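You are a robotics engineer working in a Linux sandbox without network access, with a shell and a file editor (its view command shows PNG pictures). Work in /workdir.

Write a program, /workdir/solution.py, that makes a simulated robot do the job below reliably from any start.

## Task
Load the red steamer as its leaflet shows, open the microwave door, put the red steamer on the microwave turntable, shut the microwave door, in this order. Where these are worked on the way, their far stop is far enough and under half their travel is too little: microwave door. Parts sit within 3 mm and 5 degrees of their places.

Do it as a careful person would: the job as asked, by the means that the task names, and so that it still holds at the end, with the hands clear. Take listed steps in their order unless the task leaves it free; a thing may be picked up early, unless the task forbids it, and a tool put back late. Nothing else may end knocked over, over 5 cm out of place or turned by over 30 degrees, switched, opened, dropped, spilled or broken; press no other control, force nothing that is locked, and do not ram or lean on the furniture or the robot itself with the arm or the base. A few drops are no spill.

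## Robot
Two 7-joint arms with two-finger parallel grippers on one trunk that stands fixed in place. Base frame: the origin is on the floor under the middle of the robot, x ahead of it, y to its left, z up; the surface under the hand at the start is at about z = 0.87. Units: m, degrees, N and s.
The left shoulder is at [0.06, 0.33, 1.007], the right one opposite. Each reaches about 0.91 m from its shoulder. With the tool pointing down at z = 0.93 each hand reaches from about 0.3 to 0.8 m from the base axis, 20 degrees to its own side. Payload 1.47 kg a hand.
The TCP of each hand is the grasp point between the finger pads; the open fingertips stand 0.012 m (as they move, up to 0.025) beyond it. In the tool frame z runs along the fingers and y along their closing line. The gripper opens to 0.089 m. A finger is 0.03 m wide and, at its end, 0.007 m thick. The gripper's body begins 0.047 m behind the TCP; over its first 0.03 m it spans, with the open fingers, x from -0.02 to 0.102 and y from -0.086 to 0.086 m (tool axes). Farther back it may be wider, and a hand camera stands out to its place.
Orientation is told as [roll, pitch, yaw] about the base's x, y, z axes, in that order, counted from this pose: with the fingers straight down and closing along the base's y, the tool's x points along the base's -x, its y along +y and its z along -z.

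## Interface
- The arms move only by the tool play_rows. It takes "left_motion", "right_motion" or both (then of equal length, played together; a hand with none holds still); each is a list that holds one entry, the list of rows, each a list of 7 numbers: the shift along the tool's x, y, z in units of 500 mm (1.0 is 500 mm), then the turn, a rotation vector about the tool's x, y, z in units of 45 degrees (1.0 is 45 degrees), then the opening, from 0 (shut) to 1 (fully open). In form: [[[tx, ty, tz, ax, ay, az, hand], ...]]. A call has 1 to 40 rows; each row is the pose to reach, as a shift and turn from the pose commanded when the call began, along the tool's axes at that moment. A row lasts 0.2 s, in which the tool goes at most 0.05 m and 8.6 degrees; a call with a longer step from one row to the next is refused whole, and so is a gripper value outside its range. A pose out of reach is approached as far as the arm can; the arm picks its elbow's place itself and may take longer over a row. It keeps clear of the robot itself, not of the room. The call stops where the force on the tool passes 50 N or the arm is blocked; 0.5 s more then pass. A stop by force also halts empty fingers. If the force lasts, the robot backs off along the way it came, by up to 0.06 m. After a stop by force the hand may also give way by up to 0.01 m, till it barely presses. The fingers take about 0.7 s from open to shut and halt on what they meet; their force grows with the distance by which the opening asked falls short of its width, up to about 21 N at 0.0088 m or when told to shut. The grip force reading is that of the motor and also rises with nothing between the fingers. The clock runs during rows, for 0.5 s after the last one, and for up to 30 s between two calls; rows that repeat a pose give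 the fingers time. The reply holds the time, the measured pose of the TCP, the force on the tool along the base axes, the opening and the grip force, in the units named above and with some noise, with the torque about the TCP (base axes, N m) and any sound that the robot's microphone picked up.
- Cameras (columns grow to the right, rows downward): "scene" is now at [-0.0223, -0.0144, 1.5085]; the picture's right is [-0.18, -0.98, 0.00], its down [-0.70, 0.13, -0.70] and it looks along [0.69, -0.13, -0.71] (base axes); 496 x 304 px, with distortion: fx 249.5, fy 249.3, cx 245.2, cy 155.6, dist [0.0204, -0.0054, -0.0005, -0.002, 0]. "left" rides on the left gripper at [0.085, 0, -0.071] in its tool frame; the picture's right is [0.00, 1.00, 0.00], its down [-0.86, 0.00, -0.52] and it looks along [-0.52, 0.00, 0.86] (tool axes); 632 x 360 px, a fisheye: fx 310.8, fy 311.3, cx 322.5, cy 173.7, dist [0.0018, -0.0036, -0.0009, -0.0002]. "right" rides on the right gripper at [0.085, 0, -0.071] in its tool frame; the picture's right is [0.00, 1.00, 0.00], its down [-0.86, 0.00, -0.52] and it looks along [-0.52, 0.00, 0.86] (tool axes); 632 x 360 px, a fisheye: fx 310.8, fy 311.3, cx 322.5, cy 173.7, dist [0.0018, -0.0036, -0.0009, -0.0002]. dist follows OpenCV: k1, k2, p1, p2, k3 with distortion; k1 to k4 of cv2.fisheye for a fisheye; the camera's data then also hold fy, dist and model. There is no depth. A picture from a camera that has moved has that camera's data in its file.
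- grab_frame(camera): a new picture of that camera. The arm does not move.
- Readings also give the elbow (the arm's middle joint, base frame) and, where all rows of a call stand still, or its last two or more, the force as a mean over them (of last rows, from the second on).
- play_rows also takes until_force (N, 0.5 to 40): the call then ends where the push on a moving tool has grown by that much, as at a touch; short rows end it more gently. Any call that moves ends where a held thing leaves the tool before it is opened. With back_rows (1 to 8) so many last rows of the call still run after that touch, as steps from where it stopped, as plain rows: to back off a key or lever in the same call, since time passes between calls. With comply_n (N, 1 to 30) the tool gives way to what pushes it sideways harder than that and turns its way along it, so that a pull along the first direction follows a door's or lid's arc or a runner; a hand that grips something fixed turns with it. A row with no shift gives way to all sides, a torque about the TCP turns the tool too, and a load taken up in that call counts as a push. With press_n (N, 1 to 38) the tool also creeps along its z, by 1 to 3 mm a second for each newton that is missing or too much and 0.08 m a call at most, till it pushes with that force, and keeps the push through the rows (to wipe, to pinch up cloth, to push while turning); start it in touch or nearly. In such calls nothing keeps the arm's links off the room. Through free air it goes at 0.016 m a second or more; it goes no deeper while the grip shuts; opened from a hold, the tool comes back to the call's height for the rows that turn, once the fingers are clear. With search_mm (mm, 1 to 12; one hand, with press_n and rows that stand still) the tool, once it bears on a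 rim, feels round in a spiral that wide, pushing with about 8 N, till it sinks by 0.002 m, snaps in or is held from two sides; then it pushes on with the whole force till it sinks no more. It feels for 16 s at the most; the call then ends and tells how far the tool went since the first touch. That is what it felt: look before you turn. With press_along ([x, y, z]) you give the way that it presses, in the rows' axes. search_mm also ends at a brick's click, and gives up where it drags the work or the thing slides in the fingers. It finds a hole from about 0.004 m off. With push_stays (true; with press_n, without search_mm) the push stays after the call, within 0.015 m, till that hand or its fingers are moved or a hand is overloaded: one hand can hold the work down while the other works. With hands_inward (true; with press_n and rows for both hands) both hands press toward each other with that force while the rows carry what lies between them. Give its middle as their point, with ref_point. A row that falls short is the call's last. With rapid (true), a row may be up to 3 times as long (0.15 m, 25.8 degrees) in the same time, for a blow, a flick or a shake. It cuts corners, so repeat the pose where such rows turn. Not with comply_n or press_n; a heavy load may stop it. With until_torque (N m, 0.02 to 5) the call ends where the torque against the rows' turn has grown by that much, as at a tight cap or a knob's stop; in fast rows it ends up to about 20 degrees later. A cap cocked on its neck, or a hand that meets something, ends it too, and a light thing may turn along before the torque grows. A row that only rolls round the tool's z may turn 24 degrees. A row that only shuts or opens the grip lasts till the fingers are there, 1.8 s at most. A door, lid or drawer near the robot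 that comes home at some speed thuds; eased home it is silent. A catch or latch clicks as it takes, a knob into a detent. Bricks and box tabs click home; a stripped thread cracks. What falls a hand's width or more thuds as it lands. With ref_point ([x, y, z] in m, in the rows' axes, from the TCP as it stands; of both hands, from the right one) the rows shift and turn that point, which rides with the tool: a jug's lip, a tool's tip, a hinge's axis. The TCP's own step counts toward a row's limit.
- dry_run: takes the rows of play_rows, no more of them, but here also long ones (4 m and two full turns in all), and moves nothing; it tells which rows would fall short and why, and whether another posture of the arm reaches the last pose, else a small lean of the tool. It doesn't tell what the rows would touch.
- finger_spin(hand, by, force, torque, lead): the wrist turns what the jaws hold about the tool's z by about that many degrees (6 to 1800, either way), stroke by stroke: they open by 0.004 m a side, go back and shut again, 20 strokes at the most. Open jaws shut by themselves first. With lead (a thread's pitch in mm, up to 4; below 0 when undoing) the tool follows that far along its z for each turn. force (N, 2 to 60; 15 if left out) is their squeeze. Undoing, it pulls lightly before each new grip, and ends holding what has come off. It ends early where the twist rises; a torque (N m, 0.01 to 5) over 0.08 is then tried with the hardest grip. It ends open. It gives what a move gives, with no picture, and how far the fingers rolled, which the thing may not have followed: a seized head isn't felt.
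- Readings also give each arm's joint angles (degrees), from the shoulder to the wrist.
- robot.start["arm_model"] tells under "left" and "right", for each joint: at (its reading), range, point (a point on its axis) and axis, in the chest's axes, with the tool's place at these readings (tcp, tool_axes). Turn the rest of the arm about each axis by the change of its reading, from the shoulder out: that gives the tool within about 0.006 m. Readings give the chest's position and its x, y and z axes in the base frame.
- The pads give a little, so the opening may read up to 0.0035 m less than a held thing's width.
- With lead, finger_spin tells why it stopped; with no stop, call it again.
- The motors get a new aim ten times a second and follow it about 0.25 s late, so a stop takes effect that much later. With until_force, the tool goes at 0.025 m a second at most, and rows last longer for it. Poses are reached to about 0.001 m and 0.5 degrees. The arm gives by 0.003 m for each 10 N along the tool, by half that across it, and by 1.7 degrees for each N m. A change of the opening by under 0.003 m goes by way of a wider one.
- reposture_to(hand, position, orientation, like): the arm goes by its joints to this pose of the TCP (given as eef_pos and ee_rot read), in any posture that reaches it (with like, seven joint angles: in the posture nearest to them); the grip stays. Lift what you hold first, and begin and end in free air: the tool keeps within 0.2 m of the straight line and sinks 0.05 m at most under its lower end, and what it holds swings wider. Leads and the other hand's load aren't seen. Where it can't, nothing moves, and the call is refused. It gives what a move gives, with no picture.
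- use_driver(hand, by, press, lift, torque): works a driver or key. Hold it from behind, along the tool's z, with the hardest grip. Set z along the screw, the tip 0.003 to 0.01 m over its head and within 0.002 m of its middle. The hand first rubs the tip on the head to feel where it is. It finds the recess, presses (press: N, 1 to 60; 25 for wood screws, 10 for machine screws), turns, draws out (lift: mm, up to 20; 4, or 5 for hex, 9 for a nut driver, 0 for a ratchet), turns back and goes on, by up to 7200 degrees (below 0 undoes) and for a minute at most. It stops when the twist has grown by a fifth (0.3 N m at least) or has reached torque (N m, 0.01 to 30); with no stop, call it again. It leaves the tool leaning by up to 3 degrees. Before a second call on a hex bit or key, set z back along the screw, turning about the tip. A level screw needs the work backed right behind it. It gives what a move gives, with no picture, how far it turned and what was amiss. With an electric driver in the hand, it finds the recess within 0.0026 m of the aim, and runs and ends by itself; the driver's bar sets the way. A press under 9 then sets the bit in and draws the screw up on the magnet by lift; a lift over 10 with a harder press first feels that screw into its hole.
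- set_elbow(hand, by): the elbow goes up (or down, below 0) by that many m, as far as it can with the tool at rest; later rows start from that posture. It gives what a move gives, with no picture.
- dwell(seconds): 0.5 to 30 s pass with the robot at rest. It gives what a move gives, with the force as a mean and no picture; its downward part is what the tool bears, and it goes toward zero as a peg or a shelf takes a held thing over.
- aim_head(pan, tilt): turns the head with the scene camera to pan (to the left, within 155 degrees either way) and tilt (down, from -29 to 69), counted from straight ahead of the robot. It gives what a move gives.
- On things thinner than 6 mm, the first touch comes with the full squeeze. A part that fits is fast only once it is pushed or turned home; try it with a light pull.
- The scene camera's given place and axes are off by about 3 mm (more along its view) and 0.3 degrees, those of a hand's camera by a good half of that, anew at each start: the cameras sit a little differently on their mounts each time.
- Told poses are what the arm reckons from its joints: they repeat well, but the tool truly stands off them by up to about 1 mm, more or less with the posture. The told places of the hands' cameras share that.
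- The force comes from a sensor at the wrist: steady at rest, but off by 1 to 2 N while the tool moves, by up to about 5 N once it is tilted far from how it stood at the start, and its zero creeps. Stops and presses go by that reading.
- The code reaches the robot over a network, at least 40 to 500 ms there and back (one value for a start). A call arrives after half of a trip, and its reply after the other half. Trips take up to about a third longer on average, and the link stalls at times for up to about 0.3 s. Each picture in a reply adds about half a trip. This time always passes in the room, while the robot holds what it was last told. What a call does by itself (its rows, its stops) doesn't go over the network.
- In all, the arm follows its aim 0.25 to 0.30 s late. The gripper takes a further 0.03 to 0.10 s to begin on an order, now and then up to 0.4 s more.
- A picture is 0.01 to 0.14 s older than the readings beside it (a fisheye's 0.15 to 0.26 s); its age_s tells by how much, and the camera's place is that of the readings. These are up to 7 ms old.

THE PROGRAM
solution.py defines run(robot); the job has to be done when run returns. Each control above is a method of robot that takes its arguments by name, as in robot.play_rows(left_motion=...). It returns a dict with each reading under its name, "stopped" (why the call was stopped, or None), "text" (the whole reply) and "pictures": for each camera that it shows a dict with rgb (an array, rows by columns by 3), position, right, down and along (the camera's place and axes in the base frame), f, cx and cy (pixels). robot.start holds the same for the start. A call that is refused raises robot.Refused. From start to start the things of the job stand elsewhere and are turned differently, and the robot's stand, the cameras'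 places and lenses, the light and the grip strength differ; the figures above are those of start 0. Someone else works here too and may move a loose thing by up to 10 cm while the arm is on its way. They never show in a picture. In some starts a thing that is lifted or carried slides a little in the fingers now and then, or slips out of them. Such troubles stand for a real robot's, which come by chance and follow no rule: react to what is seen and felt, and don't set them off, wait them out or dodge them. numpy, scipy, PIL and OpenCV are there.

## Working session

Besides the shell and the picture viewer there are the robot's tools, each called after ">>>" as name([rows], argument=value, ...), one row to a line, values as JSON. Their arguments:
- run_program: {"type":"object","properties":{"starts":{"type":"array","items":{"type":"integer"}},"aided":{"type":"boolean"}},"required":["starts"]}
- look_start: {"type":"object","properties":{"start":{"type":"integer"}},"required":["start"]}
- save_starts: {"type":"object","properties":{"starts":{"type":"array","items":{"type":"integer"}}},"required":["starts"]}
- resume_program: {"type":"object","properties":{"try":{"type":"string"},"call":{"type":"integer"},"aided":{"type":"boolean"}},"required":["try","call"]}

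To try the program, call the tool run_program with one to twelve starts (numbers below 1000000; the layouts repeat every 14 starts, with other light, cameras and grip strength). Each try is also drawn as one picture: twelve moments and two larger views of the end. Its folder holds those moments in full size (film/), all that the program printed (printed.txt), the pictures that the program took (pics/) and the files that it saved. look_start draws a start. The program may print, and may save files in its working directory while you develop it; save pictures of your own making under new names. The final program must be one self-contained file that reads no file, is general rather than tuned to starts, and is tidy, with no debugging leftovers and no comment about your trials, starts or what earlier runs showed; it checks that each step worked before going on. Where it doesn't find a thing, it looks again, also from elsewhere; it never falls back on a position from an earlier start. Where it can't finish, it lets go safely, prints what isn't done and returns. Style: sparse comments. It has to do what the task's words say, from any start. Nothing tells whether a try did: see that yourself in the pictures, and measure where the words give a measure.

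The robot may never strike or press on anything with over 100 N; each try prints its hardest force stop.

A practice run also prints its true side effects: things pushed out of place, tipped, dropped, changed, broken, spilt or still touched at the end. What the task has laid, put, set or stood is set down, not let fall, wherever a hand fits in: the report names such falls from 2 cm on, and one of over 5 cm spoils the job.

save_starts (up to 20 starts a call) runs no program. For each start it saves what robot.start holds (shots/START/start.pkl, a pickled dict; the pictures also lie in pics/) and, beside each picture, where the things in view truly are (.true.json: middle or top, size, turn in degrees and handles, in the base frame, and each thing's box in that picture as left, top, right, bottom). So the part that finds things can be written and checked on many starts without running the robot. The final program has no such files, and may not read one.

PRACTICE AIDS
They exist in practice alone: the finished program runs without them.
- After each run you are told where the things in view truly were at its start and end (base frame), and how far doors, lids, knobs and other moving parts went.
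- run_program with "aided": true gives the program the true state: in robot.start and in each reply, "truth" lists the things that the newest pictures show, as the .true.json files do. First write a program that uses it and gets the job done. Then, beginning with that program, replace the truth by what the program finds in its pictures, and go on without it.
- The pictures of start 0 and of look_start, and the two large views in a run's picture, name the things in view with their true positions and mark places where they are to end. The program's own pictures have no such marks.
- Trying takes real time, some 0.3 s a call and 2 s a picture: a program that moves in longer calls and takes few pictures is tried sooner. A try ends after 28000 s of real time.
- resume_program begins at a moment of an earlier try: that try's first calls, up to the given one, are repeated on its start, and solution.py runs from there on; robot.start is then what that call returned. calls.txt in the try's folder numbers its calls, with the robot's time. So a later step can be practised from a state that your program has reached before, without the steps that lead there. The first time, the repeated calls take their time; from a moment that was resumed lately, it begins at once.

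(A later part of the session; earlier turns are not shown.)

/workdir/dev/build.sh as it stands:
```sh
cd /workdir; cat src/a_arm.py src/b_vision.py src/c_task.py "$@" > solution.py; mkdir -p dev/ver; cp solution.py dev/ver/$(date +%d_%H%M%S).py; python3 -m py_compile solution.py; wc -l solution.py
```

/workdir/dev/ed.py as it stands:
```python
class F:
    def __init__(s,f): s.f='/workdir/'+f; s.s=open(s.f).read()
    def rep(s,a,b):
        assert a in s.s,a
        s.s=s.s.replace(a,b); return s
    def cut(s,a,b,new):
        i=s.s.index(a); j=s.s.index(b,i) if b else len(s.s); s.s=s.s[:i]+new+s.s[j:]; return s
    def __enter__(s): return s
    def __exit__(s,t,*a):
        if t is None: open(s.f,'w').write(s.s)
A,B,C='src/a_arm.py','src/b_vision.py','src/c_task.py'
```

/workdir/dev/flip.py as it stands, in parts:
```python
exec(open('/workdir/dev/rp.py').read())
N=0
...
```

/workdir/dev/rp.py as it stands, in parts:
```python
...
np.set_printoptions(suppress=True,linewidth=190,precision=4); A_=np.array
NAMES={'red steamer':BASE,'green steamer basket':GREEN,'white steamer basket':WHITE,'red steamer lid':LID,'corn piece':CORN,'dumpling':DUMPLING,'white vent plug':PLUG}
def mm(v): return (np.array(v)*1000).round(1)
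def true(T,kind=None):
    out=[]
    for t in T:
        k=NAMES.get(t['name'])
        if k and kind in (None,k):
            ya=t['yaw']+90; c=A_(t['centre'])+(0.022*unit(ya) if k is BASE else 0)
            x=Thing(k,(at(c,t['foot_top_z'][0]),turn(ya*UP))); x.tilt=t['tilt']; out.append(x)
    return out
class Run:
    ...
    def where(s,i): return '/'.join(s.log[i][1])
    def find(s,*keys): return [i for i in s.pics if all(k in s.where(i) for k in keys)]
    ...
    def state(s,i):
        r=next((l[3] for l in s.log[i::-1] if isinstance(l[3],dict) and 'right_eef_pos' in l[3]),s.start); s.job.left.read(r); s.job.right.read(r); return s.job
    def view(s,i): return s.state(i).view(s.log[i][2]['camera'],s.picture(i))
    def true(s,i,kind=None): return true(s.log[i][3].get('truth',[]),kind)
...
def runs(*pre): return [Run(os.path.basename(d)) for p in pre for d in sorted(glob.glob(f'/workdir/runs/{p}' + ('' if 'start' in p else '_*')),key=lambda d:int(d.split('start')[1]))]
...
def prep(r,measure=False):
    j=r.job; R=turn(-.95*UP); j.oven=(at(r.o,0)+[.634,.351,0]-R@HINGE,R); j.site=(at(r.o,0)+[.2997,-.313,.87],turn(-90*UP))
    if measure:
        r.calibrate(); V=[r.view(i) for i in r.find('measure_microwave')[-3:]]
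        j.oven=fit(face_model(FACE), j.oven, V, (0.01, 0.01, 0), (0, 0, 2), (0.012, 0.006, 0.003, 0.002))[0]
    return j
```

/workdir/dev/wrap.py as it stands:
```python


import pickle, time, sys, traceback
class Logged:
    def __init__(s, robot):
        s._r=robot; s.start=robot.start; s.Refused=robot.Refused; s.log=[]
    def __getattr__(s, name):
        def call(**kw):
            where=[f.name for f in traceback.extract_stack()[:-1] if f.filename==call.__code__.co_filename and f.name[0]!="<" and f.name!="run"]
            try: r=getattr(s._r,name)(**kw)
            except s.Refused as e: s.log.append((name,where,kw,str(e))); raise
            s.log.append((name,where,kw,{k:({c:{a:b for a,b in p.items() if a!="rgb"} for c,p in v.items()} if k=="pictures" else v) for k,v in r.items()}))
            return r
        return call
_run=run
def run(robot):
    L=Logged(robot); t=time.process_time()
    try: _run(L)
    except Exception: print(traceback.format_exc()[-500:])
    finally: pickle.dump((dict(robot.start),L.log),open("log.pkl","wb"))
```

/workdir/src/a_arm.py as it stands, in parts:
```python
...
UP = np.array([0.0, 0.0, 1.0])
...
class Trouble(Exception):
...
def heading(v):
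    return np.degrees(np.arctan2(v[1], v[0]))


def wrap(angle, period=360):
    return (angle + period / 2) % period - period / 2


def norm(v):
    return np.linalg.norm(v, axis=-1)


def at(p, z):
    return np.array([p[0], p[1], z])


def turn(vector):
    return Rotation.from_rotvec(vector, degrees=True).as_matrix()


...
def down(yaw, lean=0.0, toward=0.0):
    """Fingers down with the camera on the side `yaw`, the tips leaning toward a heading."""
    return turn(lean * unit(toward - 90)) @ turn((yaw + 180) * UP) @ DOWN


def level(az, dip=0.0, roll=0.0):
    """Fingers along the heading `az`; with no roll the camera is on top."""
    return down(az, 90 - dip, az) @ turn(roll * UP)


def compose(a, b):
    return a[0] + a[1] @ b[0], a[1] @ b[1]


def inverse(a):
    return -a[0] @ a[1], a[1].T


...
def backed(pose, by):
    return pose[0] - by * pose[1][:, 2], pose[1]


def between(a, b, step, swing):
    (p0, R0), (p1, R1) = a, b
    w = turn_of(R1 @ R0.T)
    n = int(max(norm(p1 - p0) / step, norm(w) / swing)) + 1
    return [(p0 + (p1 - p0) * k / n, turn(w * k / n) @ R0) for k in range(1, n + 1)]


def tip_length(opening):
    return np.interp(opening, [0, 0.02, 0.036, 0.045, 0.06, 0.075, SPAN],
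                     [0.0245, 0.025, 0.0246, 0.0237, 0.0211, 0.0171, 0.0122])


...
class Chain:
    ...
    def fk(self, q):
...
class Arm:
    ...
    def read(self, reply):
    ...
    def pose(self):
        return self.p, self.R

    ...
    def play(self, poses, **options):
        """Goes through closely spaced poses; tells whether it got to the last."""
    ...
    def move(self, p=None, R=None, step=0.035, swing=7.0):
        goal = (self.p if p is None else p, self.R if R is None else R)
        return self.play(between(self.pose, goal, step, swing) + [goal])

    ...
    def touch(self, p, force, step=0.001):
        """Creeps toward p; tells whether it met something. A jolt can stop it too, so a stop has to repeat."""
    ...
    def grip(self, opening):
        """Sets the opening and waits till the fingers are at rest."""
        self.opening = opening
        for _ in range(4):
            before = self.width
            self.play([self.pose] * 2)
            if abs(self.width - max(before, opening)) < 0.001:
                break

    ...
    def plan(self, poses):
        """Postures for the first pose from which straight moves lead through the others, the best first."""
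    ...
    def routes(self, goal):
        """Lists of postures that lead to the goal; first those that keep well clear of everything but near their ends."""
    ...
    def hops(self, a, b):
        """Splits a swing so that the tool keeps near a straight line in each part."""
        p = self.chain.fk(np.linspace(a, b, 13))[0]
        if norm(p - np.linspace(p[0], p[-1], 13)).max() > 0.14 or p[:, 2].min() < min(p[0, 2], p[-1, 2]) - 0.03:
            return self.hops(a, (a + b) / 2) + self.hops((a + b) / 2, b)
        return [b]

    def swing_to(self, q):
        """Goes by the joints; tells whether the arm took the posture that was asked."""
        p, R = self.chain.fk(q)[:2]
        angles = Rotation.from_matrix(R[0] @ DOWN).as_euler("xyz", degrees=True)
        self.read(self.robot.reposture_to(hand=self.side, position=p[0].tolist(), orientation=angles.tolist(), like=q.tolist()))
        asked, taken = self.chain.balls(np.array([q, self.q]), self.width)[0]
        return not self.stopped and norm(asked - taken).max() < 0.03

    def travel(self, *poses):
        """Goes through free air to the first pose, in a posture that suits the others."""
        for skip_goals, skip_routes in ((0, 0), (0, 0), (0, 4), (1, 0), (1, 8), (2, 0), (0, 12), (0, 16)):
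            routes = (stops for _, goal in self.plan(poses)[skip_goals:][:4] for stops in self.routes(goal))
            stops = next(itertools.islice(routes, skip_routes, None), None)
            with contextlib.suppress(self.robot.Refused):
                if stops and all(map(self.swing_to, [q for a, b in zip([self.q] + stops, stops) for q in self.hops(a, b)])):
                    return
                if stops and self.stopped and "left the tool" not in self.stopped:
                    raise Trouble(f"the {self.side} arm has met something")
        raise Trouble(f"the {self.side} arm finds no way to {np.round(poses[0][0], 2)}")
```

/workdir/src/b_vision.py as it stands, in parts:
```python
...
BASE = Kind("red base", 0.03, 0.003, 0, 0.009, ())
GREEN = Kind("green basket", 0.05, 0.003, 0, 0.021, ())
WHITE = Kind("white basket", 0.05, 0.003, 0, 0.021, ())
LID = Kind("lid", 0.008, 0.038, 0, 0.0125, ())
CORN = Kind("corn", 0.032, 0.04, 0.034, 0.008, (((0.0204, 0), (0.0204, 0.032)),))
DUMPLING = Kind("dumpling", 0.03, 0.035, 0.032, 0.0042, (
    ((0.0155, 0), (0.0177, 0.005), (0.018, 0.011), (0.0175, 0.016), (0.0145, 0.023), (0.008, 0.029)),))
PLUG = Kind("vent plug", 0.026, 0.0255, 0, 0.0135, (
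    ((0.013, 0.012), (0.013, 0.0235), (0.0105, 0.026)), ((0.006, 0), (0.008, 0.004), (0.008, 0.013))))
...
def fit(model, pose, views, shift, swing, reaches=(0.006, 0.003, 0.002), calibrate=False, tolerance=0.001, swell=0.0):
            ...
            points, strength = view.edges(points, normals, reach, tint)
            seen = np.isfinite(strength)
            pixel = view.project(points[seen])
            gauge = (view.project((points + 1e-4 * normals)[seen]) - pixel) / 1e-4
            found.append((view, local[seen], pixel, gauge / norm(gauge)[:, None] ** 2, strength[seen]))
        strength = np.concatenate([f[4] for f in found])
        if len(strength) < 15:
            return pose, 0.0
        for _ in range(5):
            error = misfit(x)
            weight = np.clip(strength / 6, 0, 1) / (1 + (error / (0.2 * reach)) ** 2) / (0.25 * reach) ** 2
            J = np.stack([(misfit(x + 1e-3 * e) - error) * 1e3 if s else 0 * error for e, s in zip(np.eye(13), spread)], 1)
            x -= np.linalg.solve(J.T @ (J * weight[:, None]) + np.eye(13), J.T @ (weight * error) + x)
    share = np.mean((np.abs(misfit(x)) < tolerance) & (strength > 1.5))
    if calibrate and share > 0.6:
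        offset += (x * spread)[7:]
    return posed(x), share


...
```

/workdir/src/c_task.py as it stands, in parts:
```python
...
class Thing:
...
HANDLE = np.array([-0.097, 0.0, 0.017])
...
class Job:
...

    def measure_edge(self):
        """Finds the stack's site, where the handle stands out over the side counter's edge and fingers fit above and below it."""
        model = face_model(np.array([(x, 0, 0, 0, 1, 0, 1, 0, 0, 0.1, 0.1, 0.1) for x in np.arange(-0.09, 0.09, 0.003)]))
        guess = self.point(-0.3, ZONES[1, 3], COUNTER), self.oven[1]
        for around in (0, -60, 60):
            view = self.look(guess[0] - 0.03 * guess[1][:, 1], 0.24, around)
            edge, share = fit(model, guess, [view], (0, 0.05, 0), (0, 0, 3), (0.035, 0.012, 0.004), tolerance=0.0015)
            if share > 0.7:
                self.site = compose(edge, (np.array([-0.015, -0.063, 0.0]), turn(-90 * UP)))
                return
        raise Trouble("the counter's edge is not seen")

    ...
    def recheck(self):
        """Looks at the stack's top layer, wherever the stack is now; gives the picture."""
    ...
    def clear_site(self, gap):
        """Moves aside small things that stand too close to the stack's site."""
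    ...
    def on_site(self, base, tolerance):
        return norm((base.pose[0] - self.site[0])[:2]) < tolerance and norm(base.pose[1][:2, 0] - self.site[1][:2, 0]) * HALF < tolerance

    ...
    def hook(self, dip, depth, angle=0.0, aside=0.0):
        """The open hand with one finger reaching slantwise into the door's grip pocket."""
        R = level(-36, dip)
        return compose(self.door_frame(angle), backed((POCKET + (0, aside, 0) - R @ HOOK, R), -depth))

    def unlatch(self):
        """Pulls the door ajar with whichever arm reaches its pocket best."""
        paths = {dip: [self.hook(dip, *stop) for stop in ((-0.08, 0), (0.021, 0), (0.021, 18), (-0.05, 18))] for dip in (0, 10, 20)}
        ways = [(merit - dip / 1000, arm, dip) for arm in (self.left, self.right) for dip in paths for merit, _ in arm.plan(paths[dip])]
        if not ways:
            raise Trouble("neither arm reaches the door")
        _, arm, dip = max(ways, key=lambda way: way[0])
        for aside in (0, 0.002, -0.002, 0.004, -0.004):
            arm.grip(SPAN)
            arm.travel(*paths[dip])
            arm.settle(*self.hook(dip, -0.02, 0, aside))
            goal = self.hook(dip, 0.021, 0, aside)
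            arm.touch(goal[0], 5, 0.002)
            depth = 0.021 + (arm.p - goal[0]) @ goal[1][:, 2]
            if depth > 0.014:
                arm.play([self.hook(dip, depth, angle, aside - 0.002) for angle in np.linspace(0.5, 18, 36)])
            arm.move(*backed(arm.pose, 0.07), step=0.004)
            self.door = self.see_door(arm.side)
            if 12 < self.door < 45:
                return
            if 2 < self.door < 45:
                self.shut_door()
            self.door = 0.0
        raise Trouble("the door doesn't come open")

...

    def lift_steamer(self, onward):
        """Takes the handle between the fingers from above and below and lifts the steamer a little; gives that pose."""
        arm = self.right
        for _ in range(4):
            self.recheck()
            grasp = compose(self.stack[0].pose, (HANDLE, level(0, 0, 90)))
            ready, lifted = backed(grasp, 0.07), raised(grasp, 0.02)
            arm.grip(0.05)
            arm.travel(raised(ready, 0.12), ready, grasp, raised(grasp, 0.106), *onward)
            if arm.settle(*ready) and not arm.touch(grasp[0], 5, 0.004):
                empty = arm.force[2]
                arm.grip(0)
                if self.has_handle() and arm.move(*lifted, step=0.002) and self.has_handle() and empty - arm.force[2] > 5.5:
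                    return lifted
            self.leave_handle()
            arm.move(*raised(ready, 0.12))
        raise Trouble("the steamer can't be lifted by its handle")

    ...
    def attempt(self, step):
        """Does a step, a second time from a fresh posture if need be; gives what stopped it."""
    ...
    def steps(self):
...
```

View /workdir/runs/030_start117/film.png

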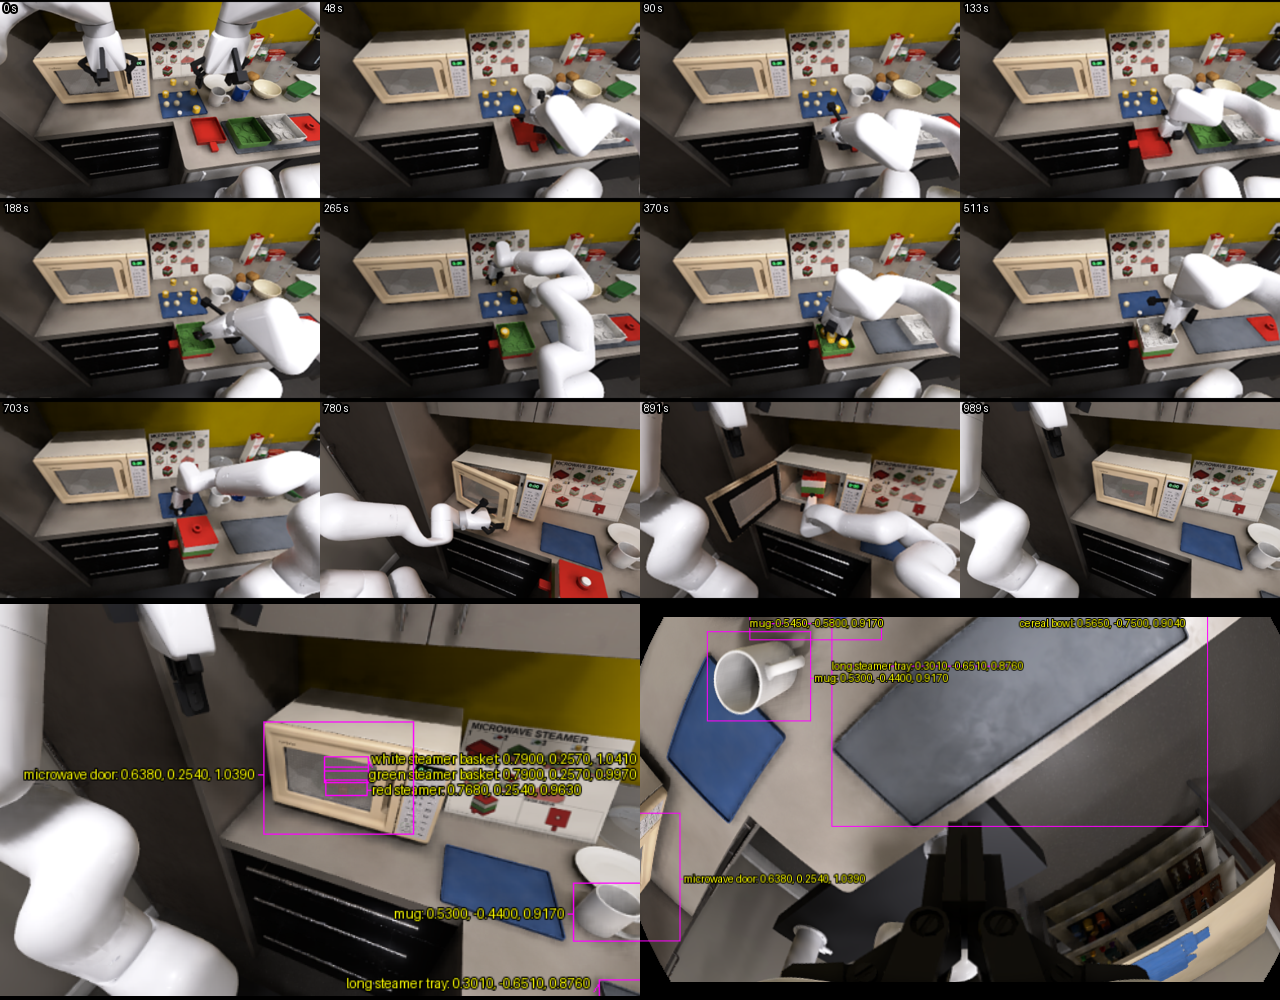

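```bash
cd /workdir; export OMP_NUM_THREADS=1; cat > /tmp/e.py <<'E'
exec(open('/workdir/dev/ed.py').read())
with F(A) as f:
    f.rep('def swing_to(self, q):','def swing_to(self, q, tolerance=0.03):').rep('norm(asked - taken).max() < 0.03','norm(asked - taken).max() < tolerance')
    f.cut('''            with contextlib.suppress(self.robot.Refused):
                if stops''','''        raise Trouble(f"the {self.side} arm finds''','''            if not stops:
                continue
            *vias, goal = (q for a, b in zip([self.q] + stops, stops) for q in self.hops(a, b))
            with contextlib.suppress(self.robot.Refused):
                if all(map(self.swing_to, vias)) and self.swing_to(goal, 0.06):
                    return
                if self.stopped and "left the tool" not in self.stopped:
                    raise Trouble(f"the {self.side} arm has met something")
''')
with F(C) as f:
    f.rep('''        for aside in (0, 0.002, -0.002''','''        arm.travel((at(arm.p, 1.2), arm.R))
        for aside in (0, 0.002, -0.002''')
    f.rep('''    def lift_steamer(self, onward):''','''    def slide_home(self):
        """Slides a stack that has been moved back to the counter's edge, by the sides of its handle."""
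        arm = self.right
        hold = backed((np.array([-0.099, 0.0, 0.012]), down(180, 25, 0)), tip_length(0.031))
        grasp, goal = compose(self.stack[0].pose, hold), compose(self.site, hold)
        self.clear_site(0.055)
        arm.grip(0.047)
        arm.travel(backed(grasp, 0.06), grasp, goal, backed(goal, 0.06))
        if not arm.touch(grasp[0], 4, 0.004):
            arm.grip(0)
            arm.play(between(grasp, goal, 0.002, 1) + [goal], until_force=20)
            arm.grip(0.047)
        arm.move(*backed(arm.pose, 0.06), step=0.008)

    def lift_steamer(self, onward):''')
    f.rep('''        for _ in range(4):
            self.recheck()
            grasp =''','''        for _ in range(5):
            self.recheck()
            if not self.on_site(self.stack[0], 0.012):
                self.slide_home()
                continue
            grasp =''')
E
python3 /tmp/e.py; cat > dev/mk.py <<'E'
"""mk.py RUN LOGIDX body.py -> dev/exp.py: restore(robot) rebuilds the job's state at that call"""
exec(open('/workdir/dev/rp.py').read())
r=Run(sys.argv[1]); I=int(sys.argv[2]); j=prep(r,True)
v=r.view(r.find('measure_edge')[-1]); j.look=lambda *a:v; j.measure_edge()
W=[]
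for i in range(I,-1,-1):
    if isinstance(r.log[i][3],str): continue
    for t in r.true(i):
        same=[w for w in W if w.kind is t.kind]
        if len(same)<(4 if t.kind in (CORN,DUMPLING) else 1) and all(norm(w.middle-t.middle)>.02 for w in same) and norm(t.middle-r.state(i).right.p)>.05: W.append(t)
K={BASE:'BASE',GREEN:'GREEN',WHITE:'WHITE',LID:'LID',CORN:'CORN',DUMPLING:'DUMPLING',PLUG:'PLUG'}
L=lambda T:'['+', '.join(f'Thing({K[t.kind]},(np.array({t.pose[0].tolist()}),turn({t.yaw}*UP)))' for t in sorted(T,key=lambda t:t.pose[0][2]))+']'
on=[t for t in W if norm((t.middle-j.site[0])[:2])<.06]
open('/workdir/dev/exp.py','w').write(f'''

def restore(robot):
    j=Job(robot); j.oven=(np.array({j.oven[0].tolist()}),np.array({j.oven[1].tolist()})); j.site=(np.array({j.site[0].tolist()}),np.array({j.site[1].tolist()}))
    j.offsets['right'][:]={j.offsets['right'].tolist()}; j.stack={L(on)}; j.loose={L([t for t in W if t not in on])}
    return j
'''+open(sys.argv[3]).read()+open('/workdir/dev/wrap.py').read()); print(j.site[0],heading(j.site[1][:,0]),[t.kind.name for t in on],len(W))
E
cat > /tmp/a.py <<'E'
exec(open('/workdir/dev/rp.py').read())
for r in runs('030'):
    j=prep(r,True); v=r.view(r.find('measure_edge')[-1]); j.look=lambda *a:v; j.measure_edge()
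    g=[i for i in range(len(r.log)) if 'lift_steamer/touch' in r.where(i)][-1]; a=r.state(g).right
    b=compose(a.pose,inverse((HANDLE, level(0, 0, 90)))); s=(r.name,mm(j.site[0]-r.o)[:2],mm((b[0]-j.site[0])@j.site[1]),round(heading(b[1][:,0])-heading(j.site[1][:,0]),1))
    i=[i for i in range(len(r.log)) if 'unlatch' in r.where(i)][0]; r.state(i); A=j.left; j.stack=r.true(g)
    print(*s)
    if r.o[1]>.06:
        goal=A.plan([(at(A.p,1.2),A.R)])[0][1]; st=next(A.routes(goal)); A.q=goal
        P=[j.hook(10, *stop) for stop in ((-0.08, 0), (0.021, 0), (0.021, 18), (-0.05, 18))]; st2=next(A.routes(A.plan(P)[0][1])); print(np.round(st+st2).tolist(),A.chain.fk(np.array(st2))[0].round(2).tolist())
E
python3 /tmp/a.py; cat > /tmp/b.py <<'E'
def run(robot):
    j=restore(robot); site=j.site; j.recheck()
    j.site=compose(site,(np.array([.08,.03,0]),turn(20*UP))); j.slide_home(); j.site=site
    for name,step in j.steps()[-4:]: print(name,j.attempt(step))
E
python3 dev/mk.py 030_start117 416 /tmp/b.py; sh dev/build.sh dev/exp.py
```

```text
030_start112 [ 295.7 -313.7] [ 0.3 -2.3  0. ] 0.3
030_start113 [ 295.5 -311.4] [ 0.7 -3.9  0. ] -0.7
030_start114 [ 296.2 -312.7] [-0.9  1.3 -0.2] -0.2
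030_start115 [ 294.5 -313.2] [-0.2  1.6  0.3] -0.2
[[3.0, -45.0, 0.0, 114.0, 0.0, 111.0, -27.0], [23.0, -18.0, 0.0, 145.0, 152.0, 30.0, -157.0]] [[0.52, 0.1, 1.05]]
030_start116 [ 295.1 -316.7] [-4.2  0.1 -0.1] -0.5
030_start117 [ 294.5 -312.9] [ 0.2 -1.3  0.1] -0.5
[[3.0, -45.0, 0.0, 114.0, 0.0, 111.0, -27.0], [23.0, -18.0, 0.0, 145.0, 152.0, 30.0, -157.0]] [[0.52, 0.1, 1.05]]
030_start118 [ 296.7 -312.1] [-1.3 -0.4 -0.3] -0.4
[[3.0, -44.0, 0.0, 114.0, -0.0, 111.0, -27.0], [23.0, -18.0, 0.0, 145.0, 152.0, 30.0, -157.0]] [[0.52, 0.1, 1.05]]
030_start120 [ 296.3 -311.1] [ 2.8 -3.3  1.1] -1.2
[[3.0, -45.0, 0.0, 114.0, 0.0, 111.0, -27.0], [23.0, -18.0, 0.0, 145.0, 151.0, 30.0, -157.0]] [[0.52, 0.11, 1.05]]
030_start121 [ 291.9 -311.2] [-1.6 -0.6 -0.3] -0.2
030_start123 [ 294.7 -315.9] [-2.6  2.  -0.5] -0.1
030_start124 [ 297.3 -312.7] [-0.8  1.8 -0.1] -0.1
030_start125 [ 294.9 -313. ] [-4.6 -0.7 -0.4] 0.2
[[3.0, -45.0, 0.0, 114.0, 0.0, 111.0, -27.0], [23.0, -18.0, 0.0, 145.0, 151.0, 30.0, -157.0]] [[0.52, 0.1, 1.05]]
[ 0.2945 -0.2129  0.87  ] -90.05281919991731 ['red base', 'green basket', 'corn', 'corn', 'corn', 'corn', 'white basket', 'dumpling', 'dumpling', 'dumpling', 'dumpling', 'lid', 'vent plug'] 13
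1483 solution.py
```

>>> resume_program(try="030_start117", call=417, aided=true)

```text
start 117: the program ran to its end; ended at 1098 s after 144 calls; force stops 0; side effects: none; picture: runs/033_start117/film.png
truly, at the start (base frame, m): red steamer middle [0.327, -0.304, 0.885], turned -93.0 degrees; green steamer basket middle [0.304, -0.481, 0.899], turned -91.0 degrees; corn piece middle [0.487, -0.293, 0.89], turned 25.0 degrees; corn piece middle [0.635, -0.141, 0.89], turned 150.0 degrees; corn piece middle [0.753, -0.215, 0.886], turned -157.0 degrees; corn piece middle [0.634, -0.321, 0.89], turned 17.0 degrees; white steamer basket middle [0.301, -0.651, 0.899], turned -91.0 degrees; dumpling middle [0.555, -0.134, 0.889], turned -90.0 degrees; dumpling middle [0.555, -0.195, 0.889], turned -90.0 degrees; dumpling middle [0.623, -0.228, 0.889], turned 165.0 degrees; dumpling middle [0.737, -0.301, 0.885], turned 14.0 degrees; red steamer lid middle [0.298, -0.821, 0.888], turned -91.0 degrees; white vent plug middle [0.474, -0.193, 0.887], turned 27.0 degrees; microwave door middle [0.638, 0.254, 1.039], turned to 0.0 degrees (shut 0.0, open 100.0); power level key middle [0.615, 0.02, 1.096], slid to -0.0 (shut 0.0, open 0.001); one key middle [0.615, 0.034, 1.076], slid to -0.0 (shut 0.0, open 0.001)
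truly, at the end (base frame, m): red steamer middle [0.768, 0.254, 0.963], turned -78.0 degrees; green steamer basket middle [0.79, 0.258, 0.997], turned 12.0 degrees; white steamer basket middle [0.791, 0.258, 1.041], turned 102.0 degrees; red steamer lid middle [0.791, 0.257, 1.074], turned 102.0 degrees; white vent plug middle [0.791, 0.257, 1.089], turned 145.0 degrees; microwave door middle [0.638, 0.254, 1.039], turned to 0.0 degrees (shut 0.0, open 100.0); microwave turntable top [0.792, 0.257, 0.948], turned -90.0 degrees; long steamer tray middle [0.301, -0.651, 0.876], turned -91.0 degrees; mug middle [0.545, -0.58, 0.917], turned 160.0 degrees; mug middle [0.53, -0.44, 0.917], turned -125.0 degrees; cereal bowl middle [0.565, -0.75, 0.904], turned -90.0 degrees
truly, parts that move: microwave door turns from 0 (shut) to 100 (open) degrees: 0 at the start, 0 to 99.3 on the way, 0 at the end; power level key slides from 0 (shut) to 1 (open) mm: -0 at the start, -0 to -0 on the way, -0 at the end; one key slides from 0 (shut) to 1 (open) mm: -0 at the start, -0 to -0 on the way, -0 at the end; reheat key slides from 0 (shut) to 1 (open) mm: -0 at the start, -0 to -0 on the way, -0 at the end; hot drink key slides from 0 (shut) to 1 (open) mm: -0 at the start, -0 to -0 on the way, -0 at the end; four key slides from 0 (shut) to 1 (open) mm: -0 at the start, -0 to -0 on the way, -0 at the end; nine key slides from 0 (shut) to 1 (open) mm: -0 at the start, -0 to -0 on the way, -0 at the end; eight key slides from 0 (shut) to 1 (open) mm: -0 at the start, -0 to -0 on the way, -0 at the end
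open the door None
put the steamer in None
centre it on the turntable None
shut the door None
```

```bash
cd /workdir && ls && wc -l src/* && cat dev/build.sh dev/wrap.py
```

```text
__pycache__
dev
pics
runs
shots
solution.py
src
start0
  374 src/a_arm.py
  293 src/b_vision.py
  786 src/c_task.py
 1453 total
cd /workdir; cat src/a_arm.py src/b_vision.py src/c_task.py "$@" > solution.py; mkdir -p dev/ver; cp solution.py dev/ver/$(date +%d_%H%M%S).py; python3 -m py_compile solution.py; wc -l solution.py


import pickle, time, sys, traceback
class Logged:
    def __init__(s, robot):
        s._r=robot; s.start=robot.start; s.Refused=robot.Refused; s.log=[]
    def __getattr__(s, name):
        def call(**kw):
            where=[f.name for f in traceback.extract_stack()[:-1] if f.filename==call.__code__.co_filename and f.name[0]!="<" and f.name!="run"]
            try: r=getattr(s._r,name)(**kw)
            except s.Refused as e: s.log.append((name,where,kw,str(e))); raise
            s.log.append((name,where,kw,{k:({c:{a:b for a,b in p.items() if a!="rgb"} for c,p in v.items()} if k=="pictures" else v) for k,v in r.items()}))
            return r
        return call
_run=run
def run(robot):
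    L=Logged(robot); t=time.process_time()
    try: _run(L)
    except Exception: print(traceback.format_exc()[-500:])
    finally: pickle.dump((dict(robot.start),L.log),open("log.pkl","wb"))
```

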